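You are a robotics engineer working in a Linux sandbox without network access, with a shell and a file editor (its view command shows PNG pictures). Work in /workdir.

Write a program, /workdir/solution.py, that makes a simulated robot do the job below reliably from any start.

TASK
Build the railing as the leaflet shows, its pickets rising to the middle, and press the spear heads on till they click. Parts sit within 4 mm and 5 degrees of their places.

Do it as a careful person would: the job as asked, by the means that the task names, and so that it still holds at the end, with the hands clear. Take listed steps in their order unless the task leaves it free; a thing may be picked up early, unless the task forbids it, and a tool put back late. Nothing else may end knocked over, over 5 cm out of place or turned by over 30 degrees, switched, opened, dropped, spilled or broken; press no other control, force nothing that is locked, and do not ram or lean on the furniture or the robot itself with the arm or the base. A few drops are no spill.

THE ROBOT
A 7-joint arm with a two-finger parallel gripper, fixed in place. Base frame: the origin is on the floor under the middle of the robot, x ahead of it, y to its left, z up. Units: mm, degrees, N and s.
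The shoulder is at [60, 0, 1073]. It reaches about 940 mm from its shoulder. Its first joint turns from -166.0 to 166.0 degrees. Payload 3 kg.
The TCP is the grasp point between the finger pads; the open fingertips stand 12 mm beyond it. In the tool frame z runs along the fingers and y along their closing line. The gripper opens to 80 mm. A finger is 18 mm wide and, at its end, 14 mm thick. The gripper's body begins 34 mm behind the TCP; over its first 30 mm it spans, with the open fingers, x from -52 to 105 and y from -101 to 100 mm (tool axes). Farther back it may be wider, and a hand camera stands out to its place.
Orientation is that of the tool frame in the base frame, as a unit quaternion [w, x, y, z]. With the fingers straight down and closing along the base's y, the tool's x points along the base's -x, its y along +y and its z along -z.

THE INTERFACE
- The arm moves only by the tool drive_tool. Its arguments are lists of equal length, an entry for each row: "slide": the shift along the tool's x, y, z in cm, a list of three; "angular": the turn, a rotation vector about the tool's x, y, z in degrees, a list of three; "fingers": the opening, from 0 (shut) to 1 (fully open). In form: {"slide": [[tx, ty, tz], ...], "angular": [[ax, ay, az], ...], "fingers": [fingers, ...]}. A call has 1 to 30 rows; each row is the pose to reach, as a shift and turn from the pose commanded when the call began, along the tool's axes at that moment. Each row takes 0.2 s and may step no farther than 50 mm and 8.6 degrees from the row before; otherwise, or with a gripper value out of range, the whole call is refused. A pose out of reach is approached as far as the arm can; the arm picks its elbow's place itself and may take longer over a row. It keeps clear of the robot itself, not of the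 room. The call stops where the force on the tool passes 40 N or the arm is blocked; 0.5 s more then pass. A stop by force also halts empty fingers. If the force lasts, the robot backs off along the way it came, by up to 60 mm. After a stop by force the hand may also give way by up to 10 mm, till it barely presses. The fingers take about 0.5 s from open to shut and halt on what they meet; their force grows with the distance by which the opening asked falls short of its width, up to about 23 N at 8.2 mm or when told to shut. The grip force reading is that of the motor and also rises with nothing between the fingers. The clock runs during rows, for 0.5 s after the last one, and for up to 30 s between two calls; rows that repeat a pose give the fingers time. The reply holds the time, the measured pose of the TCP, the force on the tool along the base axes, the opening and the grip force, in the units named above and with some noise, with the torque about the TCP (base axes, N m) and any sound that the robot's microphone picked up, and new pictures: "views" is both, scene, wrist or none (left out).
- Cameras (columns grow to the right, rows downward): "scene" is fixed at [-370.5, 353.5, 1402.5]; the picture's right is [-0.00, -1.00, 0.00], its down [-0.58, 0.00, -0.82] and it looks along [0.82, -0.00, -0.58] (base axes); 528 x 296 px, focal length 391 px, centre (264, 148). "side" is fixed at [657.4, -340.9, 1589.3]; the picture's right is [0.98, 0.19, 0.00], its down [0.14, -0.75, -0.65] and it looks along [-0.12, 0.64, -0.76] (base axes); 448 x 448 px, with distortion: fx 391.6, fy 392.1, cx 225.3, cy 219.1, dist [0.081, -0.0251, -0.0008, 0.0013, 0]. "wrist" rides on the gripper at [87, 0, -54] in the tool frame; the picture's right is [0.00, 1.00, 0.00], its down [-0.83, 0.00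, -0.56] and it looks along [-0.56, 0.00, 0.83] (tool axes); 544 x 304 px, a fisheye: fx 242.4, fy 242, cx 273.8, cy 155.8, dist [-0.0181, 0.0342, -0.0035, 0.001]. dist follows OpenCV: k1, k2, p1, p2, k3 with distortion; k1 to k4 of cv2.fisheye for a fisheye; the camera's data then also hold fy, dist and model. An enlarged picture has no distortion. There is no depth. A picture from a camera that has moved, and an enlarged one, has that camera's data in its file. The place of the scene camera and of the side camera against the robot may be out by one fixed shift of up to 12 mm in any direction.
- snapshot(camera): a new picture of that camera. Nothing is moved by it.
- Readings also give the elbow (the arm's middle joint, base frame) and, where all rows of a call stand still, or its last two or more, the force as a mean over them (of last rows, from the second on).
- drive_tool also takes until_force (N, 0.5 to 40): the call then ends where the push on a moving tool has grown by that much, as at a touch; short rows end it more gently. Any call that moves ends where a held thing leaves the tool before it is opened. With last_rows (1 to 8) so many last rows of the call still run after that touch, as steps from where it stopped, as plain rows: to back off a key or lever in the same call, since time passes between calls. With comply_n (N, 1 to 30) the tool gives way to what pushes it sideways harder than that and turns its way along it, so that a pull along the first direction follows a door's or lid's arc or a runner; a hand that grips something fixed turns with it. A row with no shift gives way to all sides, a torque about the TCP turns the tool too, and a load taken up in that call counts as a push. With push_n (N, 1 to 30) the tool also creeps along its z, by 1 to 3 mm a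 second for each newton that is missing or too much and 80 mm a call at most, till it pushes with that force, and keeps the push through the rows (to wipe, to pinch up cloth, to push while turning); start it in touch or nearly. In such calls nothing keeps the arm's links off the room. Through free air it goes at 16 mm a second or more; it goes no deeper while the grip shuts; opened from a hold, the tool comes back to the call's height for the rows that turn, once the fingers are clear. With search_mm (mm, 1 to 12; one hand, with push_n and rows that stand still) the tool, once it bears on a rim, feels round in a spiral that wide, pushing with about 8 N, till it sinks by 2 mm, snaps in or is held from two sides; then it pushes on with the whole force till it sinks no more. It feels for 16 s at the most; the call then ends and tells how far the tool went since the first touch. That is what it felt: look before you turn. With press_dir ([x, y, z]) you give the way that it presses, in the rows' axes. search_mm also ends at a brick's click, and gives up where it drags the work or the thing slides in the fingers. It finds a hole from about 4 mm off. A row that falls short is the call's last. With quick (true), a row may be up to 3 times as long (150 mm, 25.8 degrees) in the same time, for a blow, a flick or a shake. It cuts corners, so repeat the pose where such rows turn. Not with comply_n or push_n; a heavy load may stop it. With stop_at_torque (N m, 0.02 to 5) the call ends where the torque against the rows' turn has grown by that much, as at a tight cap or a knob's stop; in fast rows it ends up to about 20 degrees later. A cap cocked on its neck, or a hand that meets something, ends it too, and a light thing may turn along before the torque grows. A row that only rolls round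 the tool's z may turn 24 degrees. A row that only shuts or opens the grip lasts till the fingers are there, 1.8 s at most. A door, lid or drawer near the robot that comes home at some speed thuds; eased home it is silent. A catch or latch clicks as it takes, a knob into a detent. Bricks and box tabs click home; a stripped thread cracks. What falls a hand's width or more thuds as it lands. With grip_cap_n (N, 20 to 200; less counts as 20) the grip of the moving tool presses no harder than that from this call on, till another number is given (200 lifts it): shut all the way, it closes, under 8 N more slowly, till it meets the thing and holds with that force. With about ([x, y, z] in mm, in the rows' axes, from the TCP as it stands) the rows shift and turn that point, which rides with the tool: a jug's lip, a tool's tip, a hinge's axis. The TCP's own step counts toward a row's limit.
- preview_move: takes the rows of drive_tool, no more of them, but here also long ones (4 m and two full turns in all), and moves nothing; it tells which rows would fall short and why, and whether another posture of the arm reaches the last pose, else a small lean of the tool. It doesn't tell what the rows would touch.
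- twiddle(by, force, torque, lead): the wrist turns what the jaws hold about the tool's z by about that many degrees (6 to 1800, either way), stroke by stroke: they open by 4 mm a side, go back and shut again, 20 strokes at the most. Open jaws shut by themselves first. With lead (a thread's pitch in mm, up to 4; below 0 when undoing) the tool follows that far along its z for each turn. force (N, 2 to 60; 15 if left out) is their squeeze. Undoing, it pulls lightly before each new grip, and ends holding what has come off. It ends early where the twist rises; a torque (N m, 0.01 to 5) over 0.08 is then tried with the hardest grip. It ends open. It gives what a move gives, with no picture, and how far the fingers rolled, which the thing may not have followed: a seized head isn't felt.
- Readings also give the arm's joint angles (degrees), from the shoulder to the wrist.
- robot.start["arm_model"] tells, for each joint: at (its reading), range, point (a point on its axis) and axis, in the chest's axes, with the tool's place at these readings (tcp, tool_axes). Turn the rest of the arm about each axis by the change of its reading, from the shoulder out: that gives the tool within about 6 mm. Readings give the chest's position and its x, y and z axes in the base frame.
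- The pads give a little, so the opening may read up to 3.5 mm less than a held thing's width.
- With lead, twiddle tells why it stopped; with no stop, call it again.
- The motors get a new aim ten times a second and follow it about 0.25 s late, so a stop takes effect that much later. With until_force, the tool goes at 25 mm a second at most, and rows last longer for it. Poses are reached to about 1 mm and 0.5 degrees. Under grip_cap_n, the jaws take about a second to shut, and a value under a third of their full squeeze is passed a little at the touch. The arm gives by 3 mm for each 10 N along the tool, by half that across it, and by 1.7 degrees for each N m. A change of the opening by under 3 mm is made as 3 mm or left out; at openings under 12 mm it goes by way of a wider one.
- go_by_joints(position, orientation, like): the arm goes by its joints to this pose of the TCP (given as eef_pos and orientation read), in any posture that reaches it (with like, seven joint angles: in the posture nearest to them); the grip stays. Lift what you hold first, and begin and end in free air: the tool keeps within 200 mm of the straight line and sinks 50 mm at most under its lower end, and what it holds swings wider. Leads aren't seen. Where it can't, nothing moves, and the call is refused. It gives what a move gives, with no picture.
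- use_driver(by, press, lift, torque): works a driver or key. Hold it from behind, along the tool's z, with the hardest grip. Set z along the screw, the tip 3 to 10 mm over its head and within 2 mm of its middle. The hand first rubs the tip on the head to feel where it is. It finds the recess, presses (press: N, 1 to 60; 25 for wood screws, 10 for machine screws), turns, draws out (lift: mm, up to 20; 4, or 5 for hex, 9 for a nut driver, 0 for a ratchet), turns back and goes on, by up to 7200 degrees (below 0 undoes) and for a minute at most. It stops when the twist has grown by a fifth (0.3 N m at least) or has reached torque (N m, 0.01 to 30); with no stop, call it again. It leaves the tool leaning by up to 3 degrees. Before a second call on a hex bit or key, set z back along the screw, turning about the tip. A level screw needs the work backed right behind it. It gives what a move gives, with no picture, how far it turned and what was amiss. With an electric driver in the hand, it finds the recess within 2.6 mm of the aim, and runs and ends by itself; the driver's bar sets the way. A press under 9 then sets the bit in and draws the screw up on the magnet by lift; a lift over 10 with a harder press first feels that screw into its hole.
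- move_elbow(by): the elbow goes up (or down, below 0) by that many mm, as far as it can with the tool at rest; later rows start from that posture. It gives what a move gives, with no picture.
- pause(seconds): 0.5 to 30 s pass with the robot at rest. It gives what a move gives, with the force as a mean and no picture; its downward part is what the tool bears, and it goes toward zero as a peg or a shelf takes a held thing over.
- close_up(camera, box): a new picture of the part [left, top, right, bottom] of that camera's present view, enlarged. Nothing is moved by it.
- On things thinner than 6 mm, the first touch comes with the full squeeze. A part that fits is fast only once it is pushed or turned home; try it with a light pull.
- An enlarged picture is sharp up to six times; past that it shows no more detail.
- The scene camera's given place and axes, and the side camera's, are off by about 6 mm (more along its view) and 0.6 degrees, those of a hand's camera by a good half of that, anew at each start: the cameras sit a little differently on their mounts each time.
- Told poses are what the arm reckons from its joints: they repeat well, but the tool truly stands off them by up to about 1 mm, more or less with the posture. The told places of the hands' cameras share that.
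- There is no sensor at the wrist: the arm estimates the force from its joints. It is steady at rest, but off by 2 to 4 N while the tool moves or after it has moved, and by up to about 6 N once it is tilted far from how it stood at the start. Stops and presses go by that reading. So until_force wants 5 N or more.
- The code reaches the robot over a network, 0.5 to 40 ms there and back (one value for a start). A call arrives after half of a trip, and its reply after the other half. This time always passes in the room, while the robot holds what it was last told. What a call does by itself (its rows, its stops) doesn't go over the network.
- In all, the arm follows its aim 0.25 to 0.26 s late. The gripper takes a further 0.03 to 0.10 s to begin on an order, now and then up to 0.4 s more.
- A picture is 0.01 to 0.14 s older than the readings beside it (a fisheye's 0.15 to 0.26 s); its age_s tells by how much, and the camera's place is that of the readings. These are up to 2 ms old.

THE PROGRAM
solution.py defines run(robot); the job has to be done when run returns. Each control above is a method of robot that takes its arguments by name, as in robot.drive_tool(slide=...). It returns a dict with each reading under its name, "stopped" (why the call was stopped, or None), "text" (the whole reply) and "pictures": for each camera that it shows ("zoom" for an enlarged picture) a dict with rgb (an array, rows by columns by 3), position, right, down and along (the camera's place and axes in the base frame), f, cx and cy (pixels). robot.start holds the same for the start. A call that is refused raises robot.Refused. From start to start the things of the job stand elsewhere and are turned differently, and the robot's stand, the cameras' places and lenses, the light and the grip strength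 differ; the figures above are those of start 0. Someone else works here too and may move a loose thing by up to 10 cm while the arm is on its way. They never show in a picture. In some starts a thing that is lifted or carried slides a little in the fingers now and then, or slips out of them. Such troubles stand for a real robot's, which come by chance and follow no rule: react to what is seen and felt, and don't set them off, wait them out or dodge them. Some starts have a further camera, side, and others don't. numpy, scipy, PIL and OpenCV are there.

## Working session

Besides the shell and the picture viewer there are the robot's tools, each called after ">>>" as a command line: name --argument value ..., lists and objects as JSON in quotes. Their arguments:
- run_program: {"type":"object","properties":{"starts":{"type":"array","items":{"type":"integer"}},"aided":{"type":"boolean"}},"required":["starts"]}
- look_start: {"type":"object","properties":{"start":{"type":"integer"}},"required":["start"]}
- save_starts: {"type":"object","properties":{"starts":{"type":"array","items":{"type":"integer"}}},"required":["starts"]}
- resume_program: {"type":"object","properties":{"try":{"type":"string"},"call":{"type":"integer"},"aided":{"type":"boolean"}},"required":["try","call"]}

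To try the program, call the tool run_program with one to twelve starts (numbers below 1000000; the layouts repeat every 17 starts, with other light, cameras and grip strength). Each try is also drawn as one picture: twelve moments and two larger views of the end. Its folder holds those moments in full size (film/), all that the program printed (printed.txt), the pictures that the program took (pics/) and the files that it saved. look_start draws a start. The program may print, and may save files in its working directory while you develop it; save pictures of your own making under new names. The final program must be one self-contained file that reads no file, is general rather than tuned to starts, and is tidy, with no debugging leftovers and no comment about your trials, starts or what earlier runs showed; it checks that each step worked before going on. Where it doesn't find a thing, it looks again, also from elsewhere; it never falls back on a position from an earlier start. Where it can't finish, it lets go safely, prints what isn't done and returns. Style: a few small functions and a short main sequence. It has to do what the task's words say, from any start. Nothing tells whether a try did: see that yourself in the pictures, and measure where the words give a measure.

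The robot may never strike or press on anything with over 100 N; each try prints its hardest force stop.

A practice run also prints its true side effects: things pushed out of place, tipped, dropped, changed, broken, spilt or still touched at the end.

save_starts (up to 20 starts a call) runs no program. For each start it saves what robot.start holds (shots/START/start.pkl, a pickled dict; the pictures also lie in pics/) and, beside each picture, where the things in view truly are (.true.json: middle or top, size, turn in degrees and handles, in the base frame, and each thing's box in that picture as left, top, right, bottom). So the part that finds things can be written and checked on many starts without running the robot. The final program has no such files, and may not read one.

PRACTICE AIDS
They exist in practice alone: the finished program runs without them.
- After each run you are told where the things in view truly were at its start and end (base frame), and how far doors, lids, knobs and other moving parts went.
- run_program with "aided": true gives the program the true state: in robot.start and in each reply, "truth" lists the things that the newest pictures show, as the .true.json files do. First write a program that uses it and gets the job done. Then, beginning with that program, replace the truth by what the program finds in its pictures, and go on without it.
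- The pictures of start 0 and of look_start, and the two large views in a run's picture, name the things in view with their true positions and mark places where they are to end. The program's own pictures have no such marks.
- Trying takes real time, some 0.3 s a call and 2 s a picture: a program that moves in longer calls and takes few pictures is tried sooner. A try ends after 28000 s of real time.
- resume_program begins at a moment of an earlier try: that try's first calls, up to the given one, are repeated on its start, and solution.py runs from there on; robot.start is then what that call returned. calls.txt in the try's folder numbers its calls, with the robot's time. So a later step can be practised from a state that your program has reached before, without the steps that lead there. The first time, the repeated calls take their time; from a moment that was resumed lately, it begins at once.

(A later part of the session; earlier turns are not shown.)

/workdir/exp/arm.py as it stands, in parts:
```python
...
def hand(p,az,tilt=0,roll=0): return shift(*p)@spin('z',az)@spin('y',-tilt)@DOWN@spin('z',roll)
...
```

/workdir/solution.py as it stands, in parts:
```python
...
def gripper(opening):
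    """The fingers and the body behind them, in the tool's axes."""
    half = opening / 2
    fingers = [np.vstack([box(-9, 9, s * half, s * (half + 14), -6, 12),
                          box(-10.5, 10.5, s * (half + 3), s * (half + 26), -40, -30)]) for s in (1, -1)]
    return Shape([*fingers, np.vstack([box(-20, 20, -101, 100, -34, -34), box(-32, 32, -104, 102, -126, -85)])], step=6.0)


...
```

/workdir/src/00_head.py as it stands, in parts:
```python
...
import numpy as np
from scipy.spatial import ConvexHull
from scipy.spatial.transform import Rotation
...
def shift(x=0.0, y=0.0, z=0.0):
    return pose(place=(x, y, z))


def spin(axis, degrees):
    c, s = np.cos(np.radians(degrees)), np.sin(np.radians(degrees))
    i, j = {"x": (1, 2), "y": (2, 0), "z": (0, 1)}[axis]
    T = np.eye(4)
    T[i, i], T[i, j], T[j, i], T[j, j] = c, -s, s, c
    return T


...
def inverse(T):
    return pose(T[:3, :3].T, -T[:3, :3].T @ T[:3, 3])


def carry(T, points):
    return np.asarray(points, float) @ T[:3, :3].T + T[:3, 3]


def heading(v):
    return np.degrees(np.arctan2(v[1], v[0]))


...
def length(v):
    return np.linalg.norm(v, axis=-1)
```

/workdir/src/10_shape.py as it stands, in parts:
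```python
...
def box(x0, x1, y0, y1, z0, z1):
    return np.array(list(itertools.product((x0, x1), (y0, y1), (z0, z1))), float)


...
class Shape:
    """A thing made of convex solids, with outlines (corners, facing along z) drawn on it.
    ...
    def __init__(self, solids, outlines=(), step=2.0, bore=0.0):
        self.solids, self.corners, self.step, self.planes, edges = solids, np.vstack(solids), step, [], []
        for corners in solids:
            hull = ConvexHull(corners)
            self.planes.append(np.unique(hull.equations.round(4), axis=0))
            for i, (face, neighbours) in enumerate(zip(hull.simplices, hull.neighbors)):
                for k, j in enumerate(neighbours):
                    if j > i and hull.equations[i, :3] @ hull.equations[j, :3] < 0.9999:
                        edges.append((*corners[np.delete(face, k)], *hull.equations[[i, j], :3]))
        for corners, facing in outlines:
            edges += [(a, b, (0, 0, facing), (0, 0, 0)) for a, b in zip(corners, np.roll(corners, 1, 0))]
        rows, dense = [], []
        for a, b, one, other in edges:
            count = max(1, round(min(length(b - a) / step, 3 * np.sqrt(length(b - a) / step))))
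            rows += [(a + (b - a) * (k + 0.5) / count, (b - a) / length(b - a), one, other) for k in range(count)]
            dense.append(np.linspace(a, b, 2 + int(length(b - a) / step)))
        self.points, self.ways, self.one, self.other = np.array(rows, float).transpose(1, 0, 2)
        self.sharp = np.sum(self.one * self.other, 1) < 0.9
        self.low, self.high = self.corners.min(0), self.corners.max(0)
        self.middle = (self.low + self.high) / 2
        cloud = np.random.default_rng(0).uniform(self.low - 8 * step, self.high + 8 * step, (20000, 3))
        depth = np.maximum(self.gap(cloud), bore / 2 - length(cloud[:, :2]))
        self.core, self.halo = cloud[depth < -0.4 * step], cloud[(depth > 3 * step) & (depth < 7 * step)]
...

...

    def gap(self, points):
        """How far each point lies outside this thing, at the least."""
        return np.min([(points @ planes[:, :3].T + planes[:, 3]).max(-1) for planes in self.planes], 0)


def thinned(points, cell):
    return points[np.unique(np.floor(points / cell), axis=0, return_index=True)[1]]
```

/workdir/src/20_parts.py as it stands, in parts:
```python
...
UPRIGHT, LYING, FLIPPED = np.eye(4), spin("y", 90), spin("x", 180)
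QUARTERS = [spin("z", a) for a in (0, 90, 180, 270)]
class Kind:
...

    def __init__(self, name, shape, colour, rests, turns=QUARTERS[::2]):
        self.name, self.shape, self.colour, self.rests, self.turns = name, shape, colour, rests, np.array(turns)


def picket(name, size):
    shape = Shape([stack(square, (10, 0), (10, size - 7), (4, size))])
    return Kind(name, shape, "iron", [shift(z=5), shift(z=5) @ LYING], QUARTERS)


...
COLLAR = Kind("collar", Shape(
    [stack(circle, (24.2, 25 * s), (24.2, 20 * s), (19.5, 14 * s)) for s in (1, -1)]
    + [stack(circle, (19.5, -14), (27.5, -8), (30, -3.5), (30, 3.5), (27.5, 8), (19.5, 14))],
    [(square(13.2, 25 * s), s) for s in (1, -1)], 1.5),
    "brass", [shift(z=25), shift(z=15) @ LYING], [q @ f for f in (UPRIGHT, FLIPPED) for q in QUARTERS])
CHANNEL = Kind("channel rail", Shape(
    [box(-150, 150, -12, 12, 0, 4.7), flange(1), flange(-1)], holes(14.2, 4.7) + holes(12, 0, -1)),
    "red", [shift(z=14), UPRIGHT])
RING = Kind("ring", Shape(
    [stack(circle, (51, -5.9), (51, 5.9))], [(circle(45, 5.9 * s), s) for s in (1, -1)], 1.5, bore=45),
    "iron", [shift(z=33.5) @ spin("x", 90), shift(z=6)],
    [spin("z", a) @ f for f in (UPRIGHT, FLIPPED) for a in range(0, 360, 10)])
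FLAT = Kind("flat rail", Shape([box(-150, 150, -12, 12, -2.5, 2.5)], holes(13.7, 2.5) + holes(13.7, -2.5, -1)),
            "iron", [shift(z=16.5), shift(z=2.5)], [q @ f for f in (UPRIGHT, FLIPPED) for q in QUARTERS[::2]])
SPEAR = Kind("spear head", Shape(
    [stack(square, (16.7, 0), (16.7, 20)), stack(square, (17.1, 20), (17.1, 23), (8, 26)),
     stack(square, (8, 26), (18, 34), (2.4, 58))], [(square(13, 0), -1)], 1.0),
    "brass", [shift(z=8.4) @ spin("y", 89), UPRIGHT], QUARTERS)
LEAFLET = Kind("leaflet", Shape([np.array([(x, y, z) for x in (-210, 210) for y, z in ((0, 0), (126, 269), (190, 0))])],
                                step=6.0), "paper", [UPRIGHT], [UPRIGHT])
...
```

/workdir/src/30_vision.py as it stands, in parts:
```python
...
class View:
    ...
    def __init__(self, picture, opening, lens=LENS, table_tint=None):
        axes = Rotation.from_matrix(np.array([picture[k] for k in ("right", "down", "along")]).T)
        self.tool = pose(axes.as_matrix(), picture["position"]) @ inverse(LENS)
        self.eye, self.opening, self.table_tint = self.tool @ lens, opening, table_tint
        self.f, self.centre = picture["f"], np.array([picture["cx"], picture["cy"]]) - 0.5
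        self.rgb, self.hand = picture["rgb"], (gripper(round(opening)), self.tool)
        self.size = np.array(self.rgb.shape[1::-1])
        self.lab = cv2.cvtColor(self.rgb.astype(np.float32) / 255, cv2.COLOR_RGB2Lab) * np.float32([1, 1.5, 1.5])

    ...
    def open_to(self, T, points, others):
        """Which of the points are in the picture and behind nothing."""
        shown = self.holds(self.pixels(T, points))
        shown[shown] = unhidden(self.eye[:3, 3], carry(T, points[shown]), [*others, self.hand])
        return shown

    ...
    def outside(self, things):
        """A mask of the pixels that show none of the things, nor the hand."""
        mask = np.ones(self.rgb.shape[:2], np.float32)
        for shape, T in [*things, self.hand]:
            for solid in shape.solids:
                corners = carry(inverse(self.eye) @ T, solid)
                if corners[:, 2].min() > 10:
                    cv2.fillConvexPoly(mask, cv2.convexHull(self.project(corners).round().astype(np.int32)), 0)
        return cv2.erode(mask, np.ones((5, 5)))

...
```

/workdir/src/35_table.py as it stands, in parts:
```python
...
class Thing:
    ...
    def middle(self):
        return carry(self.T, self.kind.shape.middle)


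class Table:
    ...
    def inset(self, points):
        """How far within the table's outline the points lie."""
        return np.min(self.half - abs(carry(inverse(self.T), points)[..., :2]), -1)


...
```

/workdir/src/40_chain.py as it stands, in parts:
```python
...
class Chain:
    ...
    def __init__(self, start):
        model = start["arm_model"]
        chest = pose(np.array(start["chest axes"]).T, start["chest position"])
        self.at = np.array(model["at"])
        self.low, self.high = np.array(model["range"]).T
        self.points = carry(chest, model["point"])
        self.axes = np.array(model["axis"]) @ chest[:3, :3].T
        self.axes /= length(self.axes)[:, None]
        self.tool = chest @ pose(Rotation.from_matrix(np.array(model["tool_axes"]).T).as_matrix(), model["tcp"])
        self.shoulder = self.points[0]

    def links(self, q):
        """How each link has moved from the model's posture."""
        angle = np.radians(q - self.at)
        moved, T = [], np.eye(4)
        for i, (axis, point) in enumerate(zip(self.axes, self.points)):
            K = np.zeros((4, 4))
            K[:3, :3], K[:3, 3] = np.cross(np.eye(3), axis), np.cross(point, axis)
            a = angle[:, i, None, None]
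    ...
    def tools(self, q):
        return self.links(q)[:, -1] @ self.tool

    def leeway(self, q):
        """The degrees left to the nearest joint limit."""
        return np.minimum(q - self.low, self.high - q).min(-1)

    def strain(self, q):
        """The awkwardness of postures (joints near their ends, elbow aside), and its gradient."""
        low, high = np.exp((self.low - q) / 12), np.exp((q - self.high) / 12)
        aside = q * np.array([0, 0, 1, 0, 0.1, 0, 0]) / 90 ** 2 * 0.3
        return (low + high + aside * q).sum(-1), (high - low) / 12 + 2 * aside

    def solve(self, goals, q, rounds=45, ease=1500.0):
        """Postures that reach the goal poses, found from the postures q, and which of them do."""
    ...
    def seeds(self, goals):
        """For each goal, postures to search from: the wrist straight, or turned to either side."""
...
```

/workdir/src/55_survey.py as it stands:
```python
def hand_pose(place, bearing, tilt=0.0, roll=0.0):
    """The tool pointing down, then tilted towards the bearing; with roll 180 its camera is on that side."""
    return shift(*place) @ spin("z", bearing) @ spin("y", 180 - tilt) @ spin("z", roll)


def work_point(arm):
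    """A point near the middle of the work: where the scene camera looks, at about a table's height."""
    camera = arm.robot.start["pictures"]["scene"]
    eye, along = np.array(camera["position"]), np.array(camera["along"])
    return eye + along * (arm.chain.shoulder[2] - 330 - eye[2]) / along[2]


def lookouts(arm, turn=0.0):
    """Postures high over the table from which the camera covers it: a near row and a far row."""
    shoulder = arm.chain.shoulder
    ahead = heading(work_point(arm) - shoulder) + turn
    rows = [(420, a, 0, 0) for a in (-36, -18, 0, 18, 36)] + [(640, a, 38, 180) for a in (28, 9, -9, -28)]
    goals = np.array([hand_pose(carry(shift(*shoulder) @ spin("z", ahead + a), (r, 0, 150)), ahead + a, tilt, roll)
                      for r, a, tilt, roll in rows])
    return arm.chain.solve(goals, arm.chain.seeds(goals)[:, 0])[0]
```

```bash
cd /workdir && cat > src/25_hand.py <<'EOF'
# ---------------------------------------------------------------- the hand and its grips

LENS = shift(87, 0, -54) @ spin("y", -34.26) @ spin("z", 90)        # the wrist camera in the tool's axes
PALM = Shape([np.vstack([box(-20, 20, -101, 100, -34, -34), box(-32, 32, -104, 102, -126, -85)])], step=6.0)
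FITTINGS = Shape([box(-52, -25, -21, 21, -88, -44), carry(LENS, box(-14, 14, -14, 14, -30, 0)),
                  np.vstack([box(20, 30, -9, 9, -112, -94), box(86, 104, -9, 9, -84, -68)])], step=6.0)
PAD = np.array([[(8.9, 2, 9.3), (8.9, 9.45, 9.3)], [(8.9, 9.45, 9.3), (8.9, 9.45, -6.3)],      # edges of a black pad
                [(8.9, 7.95, -6.3), (-8.7, 8.25, -5.8)], [(-8.7, 2, -5.8), (-8.7, 8.25, -5.8)]])


@cache
def fingers(opening):
    half = opening / 2
    return Shape([np.vstack([box(-9, 9, s * half, s * (half + 14), -6, 12),
                             box(-10.5, 10.5, s * (half + 3), s * (half + 26), -40, -30)]) for s in (1, -1)], step=6.0)


def pad_edges(opening):
    """Points on the edges of both pads, and the edges' directions there."""
    ends = np.vstack([(PAD + (0, opening / 2, 0)) * (1, side, 1) for side in (1, -1)])
    spans = ends[:, 1] - ends[:, 0]
    points = ends[:, 0] + np.linspace(0.15, 0.85, 10)[:, None, None] * spans
    return points.reshape(-1, 3), np.tile(spans / length(spans)[:, None], (10, 1))


def hand_pose(place, bearing, tilt=0.0, roll=0.0):
    """The tool pointing down, then tilted towards the bearing; that lowers its camera unless roll is 180."""
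    return shift(*place) @ spin("z", bearing) @ spin("y", 180 - tilt) @ spin("z", roll)


class Grip:
    """A way to hold a thing: the tool's pose in the thing's axes, the width held, and a cost for being less sure."""

    def __init__(self, hold, width, cost=0.0):
        self.hold, self.width, self.cost, self.opening = hold, width, cost, round(width) + 14


def grips_along(z, width, tilts, cost=0.0, yaws=(0,), lying=False):
    """Grips at height z on a thing's axis; if it may be lying, drawn back so that the fingertips clear the table."""
    grips = []
    for tilt, yaw in itertools.product(tilts, yaws):
        slant = np.radians(90 - abs(tilt))
        back = lying * max(0, 12 * np.cos(slant) + 9 * np.sin(slant) + 1.6 - width / 2)
        hold = spin("z", yaw) @ hand_pose((-np.sign(tilt) * back, 0, z), 0, tilt)
        grips.append(Grip(hold, width, cost + (0 if lying else abs(tilt) / 200)))
    return grips


GRIPS = {kind: grips_along(kind.shape.high[2] - 15, 10, (0, 10, -10, 20, -20, 30, -30, -40))
         + grips_along(kind.shape.middle[2] + 10, 10, (62, 75, 90, -80, -90), 1.0, lying=True) for kind in PICKETS}
GRIPS[COLLAR] = (grips_along(1, 30, (-20, -35, -45, -53), 0.0, range(0, 90, 15))
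                 + grips_along(21, 24, (0, 20, -20, -35), 0.1, range(0, 90, 15)))
GRIPS[CHANNEL] = grips_along(11, 24, (0, 8, -8)) + grips_along(13.6, 24, (0,), 1.0)
GRIPS[FLAT] = grips_along(6, 24, (0, 8, -8)) + grips_along(11.1, 24, (0,), 1.0)
GRIPS[RING] = [Grip(spin("x", -90) @ hand_pose((0, 0, 28), 0), 11.8)]
GRIPS[SPEAR] = (grips_along(11, 16.7, (45, 50, 55, 60, 70, 80, 90, -80, -90), 0.0, lying=True)
                + grips_along(29, 17.5, (0, 10, -10, 20, -20, 30, -30), 0.3)
                + grips_along(29, 17.5, (45, 60, -60), 0.6, lying=True))


EOF
python - <<'EOF'
s=open('/workdir/src/30_vision.py').read()
s=s.replace('self.rgb, self.hand = picture["rgb"], (gripper(round(opening)), self.tool)','self.rgb, self.hand = picture["rgb"], [(fingers(round(opening)), self.tool), (PALM, self.tool)]')
s=s.replace("[*others, self.hand]","[*others, *self.hand]").replace("[*things, self.hand]","[*things, *self.hand]")
open('/workdir/src/30_vision.py','w').write(s)
s=open('/workdir/src/55_survey.py').read()
s=s[s.index('def work_point'):]
open('/workdir/src/55_survey.py','w').write(s)
s=open('/workdir/src/10_shape.py').read()
s=s.replace("self.skin = np.vstack([thinned(np.vstack([self.corners, *dense]), 2.5 * step), thinned(self.core, 6 * step)])","self.skin = np.vstack([thinned(np.vstack([self.corners, *dense]), 2 * step),\n                               thinned(cloud[(depth < 0) & (depth > -2 * step)], 4 * step)])")
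s=s.replace('''    def gap(self''','''    def lift_over(self, points, up, margins):
        """How far this thing must go along up to be clear of the points by their margins, and to stay so."""
        lift = 0.0
        for planes in self.planes:
            rate = planes[:, :3] @ up + 1e-9
            cross = (points @ planes[:, :3].T + planes[:, 3] - margins[:, None]) / rate
            leave, enter = cross[:, rate < 0].min(1), cross[:, rate > 0].max(1)
            lift = leave[leave > enter].max(initial=lift)
        return lift

    def gap(self''')
open('/workdir/src/10_shape.py','w').write(s)
s=open('/workdir/src/00_head.py').read()
s=s.replace("from scipy.spatial import ConvexHull","from scipy.spatial import ConvexHull, KDTree")
open('/workdir/src/00_head.py','w').write(s)
s=open('/workdir/src/40_chain.py').read()
s=s.replace('''        self.low, self.high = np.array(model["range"]).T
''','''        self.low, self.high = np.array(model["range"]).T
        self.low = np.maximum(self.low, (-360, -40, -360, 40, -360, 15, -360))    # not leant back, stretched or folded
''')
s=s.replace('''        self.shoulder = self.points[0]
''','''        self.shoulder = self.points[0]
        elbow, wrist, forearm, side = self.points[3], self.points[4], self.axes[4], self.axes[5]
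        balls = ([(3, elbow + s * self.axes[3], 62) for s in (-45, 45)]
                 + [(4, wrist - back * forearm + out * side, radius) for back, out, radius in
                    ((300, 0, 62), (220, 0, 62), (175, 45, 52), (120, 80, 38), (65, 90, 42), (0, 65, 65))]
                 + [(5, wrist, 60)] + [(5, carry(self.tool, (0, 0, z)), 58) for z in (-237, -197)]
                 + [(6, carry(self.tool, (0, 0, -140)), 50), (6, carry(self.tool, (0, -60, -125)), 32)])
        self.ball_links, self.ball_centres, self.ball_radii = map(np.array, zip(*balls))
''')
old=s[s.index('    def leeway'):s.index('    def strain')]
s=s.replace(old,'''    def balls(self, q):
        """The centres of balls that fill the arm from its elbow to its hand."""
        links = self.links(q)[:, self.ball_links]
        return np.einsum("njab,jb->nja", links[..., :3, :3], self.ball_centres) + links[..., :3, 3]

''')
open('/workdir/src/40_chain.py','w').write(s)
EOF
cat > src/45_plan.py <<'EOF'
# ---------------------------------------------------------------- planning

class Room:
    """The space that the table, some things on it and the cameras' poles leave to the arm."""

    def __init__(self, chain, table, things, poles):
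        self.chain, self.table, self.top = chain, table, table.centre[2]
        clouds = [(carry(thing.T, thing.kind.shape.skin), 15 * (thing.kind is LEAFLET)) for thing in things]
        clouds += [(np.linspace((*pole[:2], self.top), pole, 40), 70) for pole in poles]
        self.points = np.vstack([points for points, _ in clouds])
        self.berths = np.concatenate([np.full(len(points), berth) for points, berth in clouds])
        self.tree = KDTree(self.points)

    def lift(self, tool, opening, margin=0.0, held=None):
        """How far the hand, and what it holds (shape, pose in the tool), must be raised to be free from there up."""
        bodies = [(fingers(opening), tool, 1.3), (PALM, tool, 3.0), (FITTINGS, tool, 3.0)]
        lift = 0.0
        for shape, T, least in bodies + ([(held[0], tool @ held[1], 0.0)] if held else []):
            corners, margins = carry(T, shape.corners), self.berths + least + margin
            near = np.flatnonzero(self.points[:, 2] + margins > corners[:, 2].min())
            beside = abs(self.points[near, :2] - (corners.min(0) + corners.max(0))[:2] / 2) - np.ptp(corners, axis=0)[:2] / 2
            near = near[np.maximum(*beside.T) < margins[near]]
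            lift = max(lift, self.top + least + margin - corners[:, 2].min(),
                       shape.lift_over(carry(inverse(T), self.points[near]), T[2, :3], margins[near]))
        return lift

    def arm_gap(self, q):
        """How far the arm keeps off everything, its own stand included, in each posture."""
        centres = self.chain.balls(q)
        distance, nearest = self.tree.query(centres, distance_upper_bound=200)
        distance = np.minimum(distance - np.r_[self.berths, 0][nearest], centres[..., 2] - self.top)
        stand = length(centres[:, -5:, :2] - self.chain.shoulder[:2]).min(1) - 230
        return np.minimum((distance - self.chain.ball_radii).min(1), stand)

    def passable(self, a, b, opening, held):
        q = np.linspace(a, b, 2 + int(abs(b - a) @ (1, 1, 0.7, 0.7, 0.3, 0.4, 0.15) / 1.5))
        return self.arm_gap(q).min() > 2 and all(self.lift(tool, opening, 12, held) == 0 for tool in self.chain.tools(q))

    def raised(self, q):
        """Postures that hold the tool higher and higher, drawn in where it would be out of reach."""
        tool, found = self.chain.tools(q[None])[0], [q]
        inward = (self.chain.shoulder - tool[:3, 3])[:2]
        for up in (60, 130, 210, 300, 400):
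            goals = np.array([shift(*inward / length(inward) * pull * up, up) @ tool for pull in (0, 0.2, 0.4, 0.7)])
            postures, reached = self.chain.solve(goals, [found[-1]] * 4, ease=0)
            found += list(postures[reached][:1])
        return found

    def route(self, start, end, opening, held):
        """The postures of the lowest free way from start to end, or None."""
        ups, downs = ([q for i, q in enumerate(self.raised(a)) if i == 0 or self.passable(a + (q - a) / 4, q, opening, held)]
                      for a in (start, end))
        for i, j in sorted(itertools.product(range(len(ups)), range(len(downs))), key=sum):
            if self.passable(ups[i], downs[j], opening, held):
                return [ups[i]] * (i > 0) + [downs[j]] * (j > 0) + [end]
        return None


class Place:
    """Where a thing is to be taken or left. It comes down to T from rise above, and may be let go slack above."""

    def __init__(self, T, rise=0.0, slack=0.0):
        self.T, self.rise, self.slack = T, rise, slack


Lane = namedtuple("Lane", "cost place grip hold top q")     # the hand comes down from top above place.T @ hold, in posture q


def lanes(room, kind, place, grips):
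    """For each of the grips that can be used at a place, the best way to come down there."""
    chain, drafts = room.chain, []
    for grip in grips:
        for hold in kind.turns @ grip.hold:
            tool = place.T @ hold
            low = room.lift(tool, grip.opening) if tool[2, 2] < 0.2 else np.inf
            if low <= place.slack:
                tight = sum(room.lift(shift(z=low) @ tool, grip.opening, margin) > 2 * margin for margin in (3, 8))
                top = max(place.rise + 45, 65, room.lift(tool, 80, 16, (kind.shape, inverse(hold))))
                drafts.append(Lane(grip.cost + low / 60 + tight / 3, place, grip, hold, top, np.linspace(low, top, 3)))
    if not drafts:
        return {}
    goals = np.array([[shift(z=up) @ place.T @ lane.hold for up in lane.q] for lane in drafts]).repeat(3, 0)
    q, works = chain.solve(goals[:, 0], chain.seeds(goals[::3, 0]).reshape(-1, 7))
    costs = np.where(works, 0.0, np.inf)
    for stop in range(3):
        live = np.isfinite(costs)
        if live.any():
            q[live], works = chain.solve(goals[live, stop], q[live], rounds=12, ease=0)
            gap = room.arm_gap(q[live])
            costs[live] += np.where(works & (gap > 8), chain.strain(q[live])[0] / 3 + 3 / np.maximum(gap, 8), np.inf)
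    found = [lane._replace(cost=lane.cost + costs[3 * i + k], q=q[3 * i + k]) for i, lane in enumerate(drafts) for k in range(3)]
    return {lane.grip: lane for lane in sorted(found, key=lambda lane: -lane.cost) if np.isfinite(lane.cost)}


def free_spots(room, radius):
    """Two points of the table within easy reach that are far from everything, and from each other."""
    table, shoulder = room.table, room.chain.shoulder
    grid = carry(table.T, np.mgrid[-800:800:20, -800:800:20, :1].reshape(3, -1).T)
    grid[:, 2] = room.top
    space = np.minimum(KDTree(room.points[:, :2]).query(grid[:, :2])[0], table.inset(grid)) - radius
    merit = np.where(space > 30, np.minimum(space, 110) - abs(length((grid - shoulder)[:, :2]) - 560) / 3, -np.inf)
    spots = []
    while len(spots) < 2 and merit.max() > -np.inf:
        spots.append(grid[merit.argmax()])
        merit[length(grid - spots[-1]) < 200] = -np.inf
    return spots


def halts(room, kind):
    """Places on the table where a thing can be put down to be gripped anew."""
    radius = length(kind.shape.high - kind.shape.middle)
    rests = [shift(*-carry(rest, kind.shape.middle)[:2]) @ rest for rest in kind.halts]
    return [Place(shift(*spot) @ spin("z", heading(spot - room.chain.shoulder) + yaw) @ rest)
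            for spot in free_spots(room, radius) for rest in rests
            for yaw in ((0, 30, 60) if rest[2, 2] > 0.9 and radius < 50 else (0, 90, 180, 270))]


def by_way_of_halts(room, kind, onward):
    """Adds to the lanes onward (one for each grip) those to halts from which they can be reached."""
    stops = [lanes(room, kind, place, GRIPS[kind]) for place in halts(room, kind)]
    onward = dict(onward)
    for stop in stops + stops:
        rest = min((lane.cost + onward[grip].cost for grip, lane in stop.items() if grip in onward), default=np.inf)
        for grip, lane in stop.items():
            if lane.cost + rest + 2 < (onward[grip].cost if grip in onward else np.inf):
                onward[grip] = lane._replace(cost=lane.cost + rest + 2)
    return onward


EOF
python - <<'EOF'
s=open('/workdir/src/20_parts.py').read()
s=s.replace('''    def __init__(self, name, shape, colour, rests, turns=QUARTERS[::2]):
        self.name, self.shape, self.colour, self.rests, self.turns = name, shape, colour, rests, np.array(turns)
''','''    def __init__(self, name, shape, colour, rests, turns=QUARTERS[::2], halts=slice(None)):
        self.name, self.shape, self.colour, self.turns = name, shape, colour, np.array(turns)
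        self.rests, self.halts = rests, rests[halts]
''')
s=s.replace('[shift(z=5), shift(z=5) @ LYING], QUARTERS)','[shift(z=5), shift(z=5) @ LYING], QUARTERS, slice(1, 2))')
s=s.replace('[q @ f for f in (UPRIGHT, FLIPPED) for q in QUARTERS])\nCHANNEL','[q @ f for f in (UPRIGHT, FLIPPED) for q in QUARTERS], slice(1))\nCHANNEL')
s=s.replace('"red", [shift(z=14), UPRIGHT])','"red", [shift(z=14), UPRIGHT], halts=slice(1, 2))')
s=s.replace('for q in QUARTERS[::2]])','for q in QUARTERS[::2]], slice(1, 2))')
s=s.replace('[shift(z=33.5) @ spin("x", 90), shift(z=6)],\n    [spin("z", a) @ f for f in (UPRIGHT, FLIPPED) for a in range(0, 360, 10)])','[shift(z=33.5) @ spin("x", 90), shift(z=25.5) @ spin("x", 90), shift(z=6)],\n    [spin("z", a) @ f for f in (UPRIGHT, FLIPPED) for a in range(0, 360, 5)], slice(1, 3))')
open('/workdir/src/20_parts.py','w').write(s)
EOF
cat tmp/o1.txt | cut -c1-260
```

```text
34 z739.6 base 1.0 [0.78 0.32] |let 33/30 |pid 82/36 -11,-21 -16,-19 -1,22 35,-20 36,-7 |chl 59/51 |fll 81/68 |rig 78/30 |rid 33/30 |tre 63/35 |cor 70/27 |spd 45/43 [] 8 46
35 z739.8 base 1.1 [0.8  0.45] |let 54/48 |pid 89/33 -10,-20 -7,-15 25,-9 -3,29 35,-11 |chl 63/56 |fll 85/70 |rig 82/39 |rid 36/34 |tre 64/35 |cor 79/36 |spd 49/47 [] 7 50
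36 z738.4 base 1.7 [0.79 0.42] |let 78/54 |pid 89/33 -24,-23 -20,-19 43,-23 41,-8 14,38 |chl 62/59 |fll 83/41 |rig 79/25 |rid 84/41 |tre 63/29 |cor 82/30 |spd 56/49 [('collar', 2.0, 25.0)] 7 48
37 z739.2 base 1.7 [0.72 0.34] |let 37/36 |pid 84/29 -19,-28 -10,-11 31,-29 32,-11 8,23 |chl 51/43 |fll 72/48 |rig 74/38 |rid 33/31 |tre 50/32 |cor 72/27 |spd 67/47 [] 7 49
```

```bash
cd /workdir; ls; ls src exp tools tmp | head -120; wc -l src/*.py; cat tmp/o1.txt | head -150; ps aux | grep python | head
```

```text
exp
pics
runs
shots
solution.py
src
start0
tmp
tools
exp:
arm.py
base.py
calib0.py
col.py
d1.py
d2.py
d3.py
data.py
dims.py
e2.py
e3.py
e4.py
e5.py
e6.py
e7.py
f1.py
f2.py
f3.py
h1.py
map.py
s1.py
s2.py
s3.py
s4.py
s5.py

src:
00_head.py
05_dev.py
10_shape.py
20_parts.py
25_hand.py
30_vision.py
35_table.py
40_chain.py
45_plan.py
50_arm.py
55_survey.py

tmp:
a.png
b.png
c.png
col.pkl
fix0.pkl
inv0.pkl
inv0.png
inv1.pkl
inv1.png
inv10.pkl
inv10.png
inv11.pkl
inv11.png
inv12.pkl
inv12.png
inv13.pkl
inv13.png
inv14.pkl
inv14.png
inv15.pkl
inv15.png
inv2.pkl
inv2.png
inv3.pkl
inv3.png
inv4.pkl
inv4.png
inv5.pkl
inv5.png
inv6.pkl
inv6.png
inv7.pkl
inv7.png
inv8.pkl
inv8.png
inv9.pkl
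inv9.png
mounts.pkl
o1.txt
o2.txt

tools:
dev.py
mont.py
ortho.py
showlog.py
truth.py
xb.sh
   67 src/00_head.py
   14 src/05_dev.py
   81 src/10_shape.py
   64 src/20_parts.py
   60 src/25_hand.py
  242 src/30_vision.py
  169 src/35_table.py
   84 src/40_chain.py
  129 src/45_plan.py
   79 src/50_arm.py
   17 src/55_survey.py
 1006 total
34 z739.6 base 1.0 [0.78 0.32] |let 33/30 |pid 82/36 -11,-21 -16,-19 -1,22 35,-20 36,-7 |chl 59/51 |fll 81/68 |rig 78/30 |rid 33/30 |tre 63/35 |cor 70/27 |spd 45/43 [] 8 46
35 z739.8 base 1.1 [0.8  0.45] |let 54/48 |pid 89/33 -10,-20 -7,-15 25,-9 -3,29 35,-11 |chl 63/56 |fll 85/70 |rig 82/39 |rid 36/34 |tre 64/35 |cor 79/36 |spd 49/47 [] 7 50
36 z738.4 base 1.7 [0.79 0.42] |let 78/54 |pid 89/33 -24,-23 -20,-19 43,-23 41,-8 14,38 |chl 62/59 |fll 83/41 |rig 79/25 |rid 84/41 |tre 63/29 |cor 82/30 |spd 56/49 [('collar', 2.0, 25.0)] 7 48
37 z739.2 base 1.7 [0.72 0.34] |let 37/36 |pid 84/29 -19,-28 -10,-11 31,-29 32,-11 8,23 |chl 51/43 |fll 72/48 |rig 74/38 |rid 33/31 |tre 50/32 |cor 72/27 |spd 67/47 [] 7 49
38 z739.2 base 1.5 [0.79 0.43] |let 57/54 |pid 87/33 -7,-11 34,-12 -10,-3 35,-13 2,30 |chl 60/48 |fll 89/74 |rig 78/34 |rid 43/40 |tre 60/33 |cor 81/30 |spd 48/45 [] 9 49
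39 z739.0 base 1.5 [0.8  0.37] |let 55/52 |pid 91/31 -7,-6 -7,-9 30,-11 4,22 26,17 |chl 62/61 |fll 85/66 |rig 79/44 |rid 59/41 |tre 66/30 |cor 81/34 |spd 43/43 [] 6 45
40 z740.2 base 1.2 [0.76 0.35] |let 35/27 |pid 92/37 -27,-35 -31,-23 38,-30 38,-22 4,35 |chl 60/48 |fll 84/63 |rig 76/16 |rid 33/29 |tre 55/39 |cor 78/31 |spd!!4 45/44 [] 6 41
41 z739.1 base 1.3 [0.78 0.44] |let 43/41 |pid 87/33 -11,-5 -4,-12 39,-12 37,-6 9,36 |chl 61/59 |fll 85/69 |rig 80/22 |rid 38/31 |tre 64/54 |cor 76/29 |spd 46/45 [('channel rail', 14.0, 0.0)] 7 45
agent     3770  0.0  0.0   4320  2668 ?        S    15:11   0:00 grep python
```

```bash
cd /workdir; cat src/00_head.py src/05_dev.py src/10_shape.py src/20_parts.py src/25_hand.py
```

```text
"""Builds the border railing of the leaflet.

Every part is known by its shape. Its pose is measured by fitting that shape to the edges in the
wrist camera's pictures: before it is picked, while it is held over its place, and once it is left
there. Grips are chosen from many by reach and by room for the arm. Units are mm, degrees and N.
"""
import itertools
from collections import namedtuple
from functools import cache, cached_property

import cv2
import numpy as np
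from scipy.spatial import ConvexHull, KDTree
from scipy.spatial.transform import Rotation


# ---------------------------------------------------------------- poses

def pose(turn=np.eye(3), place=(0, 0, 0)):
    T = np.eye(4)
    T[:3, :3], T[:3, 3] = turn, place
    return T


def shift(x=0.0, y=0.0, z=0.0):
    return pose(place=(x, y, z))


def spin(axis, degrees):
    c, s = np.cos(np.radians(degrees)), np.sin(np.radians(degrees))
    i, j = {"x": (1, 2), "y": (2, 0), "z": (0, 1)}[axis]
    T = np.eye(4)
    T[i, i], T[i, j], T[j, i], T[j, j] = c, -s, s, c
    return T


def nudge(v):
    """The pose of a shift v[:3] and a rotation vector v[3:]."""
    return pose(cv2.Rodrigues(np.radians(np.asarray(v[3:], float)))[0], v[:3])


def apart(A, B):
    """The nudge that takes A to B, in A's axes."""
    D = inverse(A) @ B
    return np.r_[D[:3, 3], Rotation.from_matrix(D[:3, :3]).as_rotvec(degrees=True)]


def inverse(T):
    return pose(T[:3, :3].T, -T[:3, :3].T @ T[:3, 3])


def carry(T, points):
    return np.asarray(points, float) @ T[:3, :3].T + T[:3, 3]


def heading(v):
    return np.degrees(np.arctan2(v[1], v[0]))


def wrap(angle, period=360):
    return (angle + period / 2) % period - period / 2


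def length(v):
    return np.linalg.norm(v, axis=-1)


import pickle, time  #DEV
np.set_printoptions(precision=2, suppress=True, linewidth=200)  #DEV
PICS, LOGFILE, ARMS = [], [], []  #DEV
SKIP = ('clock', 'eef_pos', 'orientation', 'force', 'torque', 'finger_gap', 'finger_force', 'joint angles', 'elbow', 'chest position', 'chest axes', "joints allow a turn about the tool's z of")  #DEV
def log(*a):  #DEV
    if not LOGFILE: LOGFILE.append(open('log.txt', 'w'))  #DEV
    print(*[round(float(x), 2) if isinstance(x, (float, np.floating)) else x for x in a], file=LOGFILE[0], flush=True)  #DEV
def note_move(arm, T):  #DEV
    r = arm.reply  #DEV
    log('   mv', r['clock'], np.array(r['eef_pos']), 'err', apart(T, arm.measured), 'F', r['force'], 'gap', r['finger_gap'], r['finger_force'], 'q', arm.q.round().astype(int), r['stopped'] or '', *[l for l in r['text'].split('\n') if l.split(':')[0] not in SKIP])  #DEV
def note_view(arm, view, picture):  #DEV
    view.number = len(PICS); PICS.append(0)  #DEV
    with open('pics.pkl', 'ab') as f: pickle.dump((dict(picture, rgb=cv2.imencode('.png', picture['rgb'])[1]), view.opening, arm.lens, arm.table_tint, arm.reply['clock']), f)  #DEV
    log('   pic', view.number, 'f', view.f)  #DEV
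# ---------------------------------------------------------------- shapes

def box(x0, x1, y0, y1, z0, z1):
    return np.array(list(itertools.product((x0, x1), (y0, y1), (z0, z1))), float)


def square(width, z, x=0.0):
    return np.array([(x + i * width / 2, j * width / 2, z) for i, j in ((1, 1), (-1, 1), (-1, -1), (1, -1))])


def circle(width, z, x=0.0, y=0.0, corners=32):
    a = np.arange(corners) * 2 * np.pi / corners
    return np.c_[x + width / 2 * np.cos(a), y + width / 2 * np.sin(a), np.full(corners, z)]


def stack(section, *levels):
    return np.vstack([section(width, z) for width, z in levels])


class Shape:
    """A thing made of convex solids, with outlines (corners, facing along z) drawn on it.

    points lie on its edges, core inside it (outside a bore along z) and halo round it.
    """

    def __init__(self, solids, outlines=(), step=2.0, bore=0.0):
        self.solids, self.corners, self.step, self.planes, edges = solids, np.vstack(solids), step, [], []
        for corners in solids:
            hull = ConvexHull(corners)
            self.planes.append(np.unique(hull.equations.round(4), axis=0))
            for i, (face, neighbours) in enumerate(zip(hull.simplices, hull.neighbors)):
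                for k, j in enumerate(neighbours):
                    if j > i and hull.equations[i, :3] @ hull.equations[j, :3] < 0.9999:
                        edges.append((*corners[np.delete(face, k)], *hull.equations[[i, j], :3]))
        for corners, facing in outlines:
            edges += [(a, b, (0, 0, facing), (0, 0, 0)) for a, b in zip(corners, np.roll(corners, 1, 0))]
        rows, dense = [], []
        for a, b, one, other in edges:
            count = max(1, round(min(length(b - a) / step, 3 * np.sqrt(length(b - a) / step))))
            rows += [(a + (b - a) * (k + 0.5) / count, (b - a) / length(b - a), one, other) for k in range(count)]
            dense.append(np.linspace(a, b, 2 + int(length(b - a) / step)))
        self.points, self.ways, self.one, self.other = np.array(rows, float).transpose(1, 0, 2)
        self.sharp = np.sum(self.one * self.other, 1) < 0.9
        self.low, self.high = self.corners.min(0), self.corners.max(0)
        self.middle = (self.low + self.high) / 2
        cloud = np.random.default_rng(0).uniform(self.low - 8 * step, self.high + 8 * step, (20000, 3))
        depth = np.maximum(self.gap(cloud), bore / 2 - length(cloud[:, :2]))
        self.core, self.halo = cloud[depth < -0.4 * step], cloud[(depth > 3 * step) & (depth < 7 * step)]
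        self.skin = np.vstack([thinned(np.vstack([self.corners, *dense]), 2 * step),
                               thinned(cloud[(depth < 0) & (depth > -2 * step)], 4 * step)])

    def hides(self, eye, points):
        """Which of the points lie behind this thing, seen from the eye."""
        hidden = np.zeros(len(points), bool)
        for planes in self.planes:
            out = planes[:, :3] @ eye + planes[:, 3] + 0.15
            rate = (points - eye) @ planes[:, :3].T
            cross = -out / np.where(abs(rate) < 1e-9, 1e-9, rate)
            enter = np.where(rate < 0, cross, 0).max(1)
            hidden |= np.maximum(enter, 0) < np.where(rate >= 0, cross, 1).min(1).clip(max=1)
        return hidden

    def lift_over(self, points, up, margins):
        """How far this thing must go along up to be clear of the points by their margins, and to stay so."""
        lift = 0.0
        for planes in self.planes:
            rate = planes[:, :3] @ up + 1e-9
            cross = (points @ planes[:, :3].T + planes[:, 3] - margins[:, None]) / rate
            leave, enter = cross[:, rate < 0].min(1), cross[:, rate > 0].max(1)
            lift = leave[leave > enter].max(initial=lift)
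        return lift

    def gap(self, points):
        """How far each point lies outside this thing, at the least."""
        return np.min([(points @ planes[:, :3].T + planes[:, 3]).max(-1) for planes in self.planes], 0)


def thinned(points, cell):
    return points[np.unique(np.floor(points / cell), axis=0, return_index=True)[1]]


# ---------------------------------------------------------------- the parts

PITCH, SEAT, BEAM = 64, 12, 38        # bottom rail: holes apart, their floor, its top
HOLES = [PITCH * k for k in range(-2, 3)]
SLOTS = [42 * k for k in range(-2, 3)]        # of the picket stand
UPRIGHT, LYING, FLIPPED = np.eye(4), spin("y", 90), spin("x", 180)
QUARTERS = [spin("z", a) for a in (0, 90, 180, 270)]


class Kind:
    """A sort of thing: how it looks, how it can rest on the table and which turns leave it the same."""

    def __init__(self, name, shape, colour, rests, turns=QUARTERS[::2], halts=slice(None)):
        self.name, self.shape, self.colour, self.turns = name, shape, colour, np.array(turns)
        self.rests, self.halts = rests, rests[halts]


def picket(name, size):
    shape = Shape([stack(square, (10, 0), (10, size - 7), (4, size))])
    return Kind(name, shape, "iron", [shift(z=5), shift(z=5) @ LYING], QUARTERS, slice(1, 2))


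def holes(width, z, facing=1):
    return [(square(width, z, x), facing) for x in HOLES]


def flange(side):
    return np.vstack([box(-150, 150, 7.2 * side, 12 * side, 4.7, 8.2),
                      box(-148.5, 148.5, 8.7 * side, 10.5 * side, 9.7, 9.7)])


BASE = Kind("bottom rail", Shape(
    [box(-160, 160, -13, 13, 6, BEAM), box(120, 160, -70, 70, 0, 6), box(-160, -120, -70, 70, 0, 6)],
    holes(14.3, BEAM) + [(circle(9, 6, x, y, 12), 1) for x in (-140, 140) for y in (-52, 52)]), "red", [UPRIGHT])
PICKETS = SHORT, MEDIUM, LONG = picket("short picket", 170), picket("medium picket", 190), picket("long picket", 210)
COLLAR = Kind("collar", Shape(
    [stack(circle, (24.2, 25 * s), (24.2, 20 * s), (19.5, 14 * s)) for s in (1, -1)]
    + [stack(circle, (19.5, -14), (27.5, -8), (30, -3.5), (30, 3.5), (27.5, 8), (19.5, 14))],
    [(square(13.2, 25 * s), s) for s in (1, -1)], 1.5),
    "brass", [shift(z=25), shift(z=15) @ LYING], [q @ f for f in (UPRIGHT, FLIPPED) for q in QUARTERS], slice(1))
CHANNEL = Kind("channel rail", Shape(
    [box(-150, 150, -12, 12, 0, 4.7), flange(1), flange(-1)], holes(14.2, 4.7) + holes(12, 0, -1)),
    "red", [shift(z=14), UPRIGHT], halts=slice(1, 2))
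RING = Kind("ring", Shape(
    [stack(circle, (51, -5.9), (51, 5.9))], [(circle(45, 5.9 * s), s) for s in (1, -1)], 1.5, bore=45),
    "iron", [shift(z=33.5) @ spin("x", 90), shift(z=25.5) @ spin("x", 90), shift(z=6)],
    [spin("z", a) @ f for f in (UPRIGHT, FLIPPED) for a in range(0, 360, 5)], slice(1, 3))
FLAT = Kind("flat rail", Shape([box(-150, 150, -12, 12, -2.5, 2.5)], holes(13.7, 2.5) + holes(13.7, -2.5, -1)),
            "iron", [shift(z=16.5), shift(z=2.5)], [q @ f for f in (UPRIGHT, FLIPPED) for q in QUARTERS[::2]], slice(1, 2))
SPEAR = Kind("spear head", Shape(
    [stack(square, (16.7, 0), (16.7, 20)), stack(square, (17.1, 20), (17.1, 23), (8, 26)),
     stack(square, (8, 26), (18, 34), (2.4, 58))], [(square(13, 0), -1)], 1.0),
    "brass", [shift(z=8.4) @ spin("y", 89), UPRIGHT], QUARTERS)

LEAFLET = Kind("leaflet", Shape([np.array([(x, y, z) for x in (-210, 210) for y, z in ((0, 0), (126, 269), (190, 0))])],
                                step=6.0), "paper", [UPRIGHT], [UPRIGHT])
STAND = Kind("picket stand", Shape([box(-105, 105, -40, 40, 0, 35)], step=3.0), "wood", [UPRIGHT])
CRADLES = Kind("ring stand", Shape(
    [box(-72, 72, -45, 45, 0, 8)] + [box(x - 23, x + 23, y + 6.7 * s, y + 10.7 * s, 8, 14)
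                                     for x in (-42, 42) for y in (-28, 28) for s in (1, -1)]), "wood", [UPRIGHT])
TRESTLE = Kind("trestle", Shape([box(x - 7.5, x + 7.5, -47, 47, 0, 14) for x in (-90, 90)] + [box(-90, 90, -8, 8, 0, 10)]),
               "wood", [UPRIGHT])


# ---------------------------------------------------------------- the hand and its grips

LENS = shift(87, 0, -54) @ spin("y", -34.26) @ spin("z", 90)        # the wrist camera in the tool's axes
PALM = Shape([np.vstack([box(-20, 20, -101, 100, -34, -34), box(-32, 32, -104, 102, -126, -85)])], step=6.0)
FITTINGS = Shape([box(-52, -25, -21, 21, -88, -44), carry(LENS, box(-14, 14, -14, 14, -30, 0)),
                  np.vstack([box(20, 30, -9, 9, -112, -94), box(86, 104, -9, 9, -84, -68)])], step=6.0)
PAD = np.array([[(8.9, 2, 9.3), (8.9, 9.45, 9.3)], [(8.9, 9.45, 9.3), (8.9, 9.45, -6.3)],      # edges of a black pad
                [(8.9, 7.95, -6.3), (-8.7, 8.25, -5.8)], [(-8.7, 2, -5.8), (-8.7, 8.25, -5.8)]])


@cache
def fingers(opening):
    half = opening / 2
    return Shape([np.vstack([box(-9, 9, s * half, s * (half + 14), -6, 12),
                             box(-10.5, 10.5, s * (half + 3), s * (half + 26), -40, -30)]) for s in (1, -1)], step=6.0)


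def pad_edges(opening):
    """Points on the edges of both pads, and the edges' directions there."""
    ends = np.vstack([(PAD + (0, opening / 2, 0)) * (1, side, 1) for side in (1, -1)])
    spans = ends[:, 1] - ends[:, 0]
    points = ends[:, 0] + np.linspace(0.15, 0.85, 10)[:, None, None] * spans
    return points.reshape(-1, 3), np.tile(spans / length(spans)[:, None], (10, 1))


def hand_pose(place, bearing, tilt=0.0, roll=0.0):
    """The tool pointing down, then tilted towards the bearing; that lowers its camera unless roll is 180."""
    return shift(*place) @ spin("z", bearing) @ spin("y", 180 - tilt) @ spin("z", roll)


class Grip:
    """A way to hold a thing: the tool's pose in the thing's axes, the width held, and a cost for being less sure."""

    def __init__(self, hold, width, cost=0.0):
        self.hold, self.width, self.cost, self.opening = hold, width, cost, round(width) + 14


def grips_along(z, width, tilts, cost=0.0, yaws=(0,), lying=False):
    """Grips at height z on a thing's axis; if it may be lying, drawn back so that the fingertips clear the table."""
    grips = []
    for tilt, yaw in itertools.product(tilts, yaws):
        slant = np.radians(90 - abs(tilt))
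        back = lying * max(0, 12 * np.cos(slant) + 9 * np.sin(slant) + 1.6 - width / 2)
        hold = spin("z", yaw) @ hand_pose((-np.sign(tilt) * back, 0, z), 0, tilt)
        grips.append(Grip(hold, width, cost + (0 if lying else abs(tilt) / 200)))
    return grips


GRIPS = {kind: grips_along(kind.shape.high[2] - 15, 10, (0, 10, -10, 20, -20, 30, -30, -40))
         + grips_along(kind.shape.middle[2] + 10, 10, (62, 75, 90, -80, -90), 1.0, lying=True) for kind in PICKETS}
GRIPS[COLLAR] = (grips_along(1, 30, (-20, -35, -45, -53), 0.0, range(0, 90, 15))
                 + grips_along(21, 24, (0, 20, -20, -35), 0.1, range(0, 90, 15)))
GRIPS[CHANNEL] = grips_along(11, 24, (0, 8, -8)) + grips_along(13.6, 24, (0,), 1.0)
GRIPS[FLAT] = grips_along(6, 24, (0, 8, -8)) + grips_along(11.1, 24, (0,), 1.0)
GRIPS[RING] = [Grip(spin("x", -90) @ hand_pose((0, 0, 28), 0), 11.8)]
GRIPS[SPEAR] = (grips_along(11, 16.7, (45, 50, 55, 60, 70, 80, 90, -80, -90), 0.0, lying=True)
                + grips_along(29, 17.5, (0, 10, -10, 20, -20, 30, -30), 0.3)
                + grips_along(29, 17.5, (45, 60, -60), 0.6, lying=True))
```

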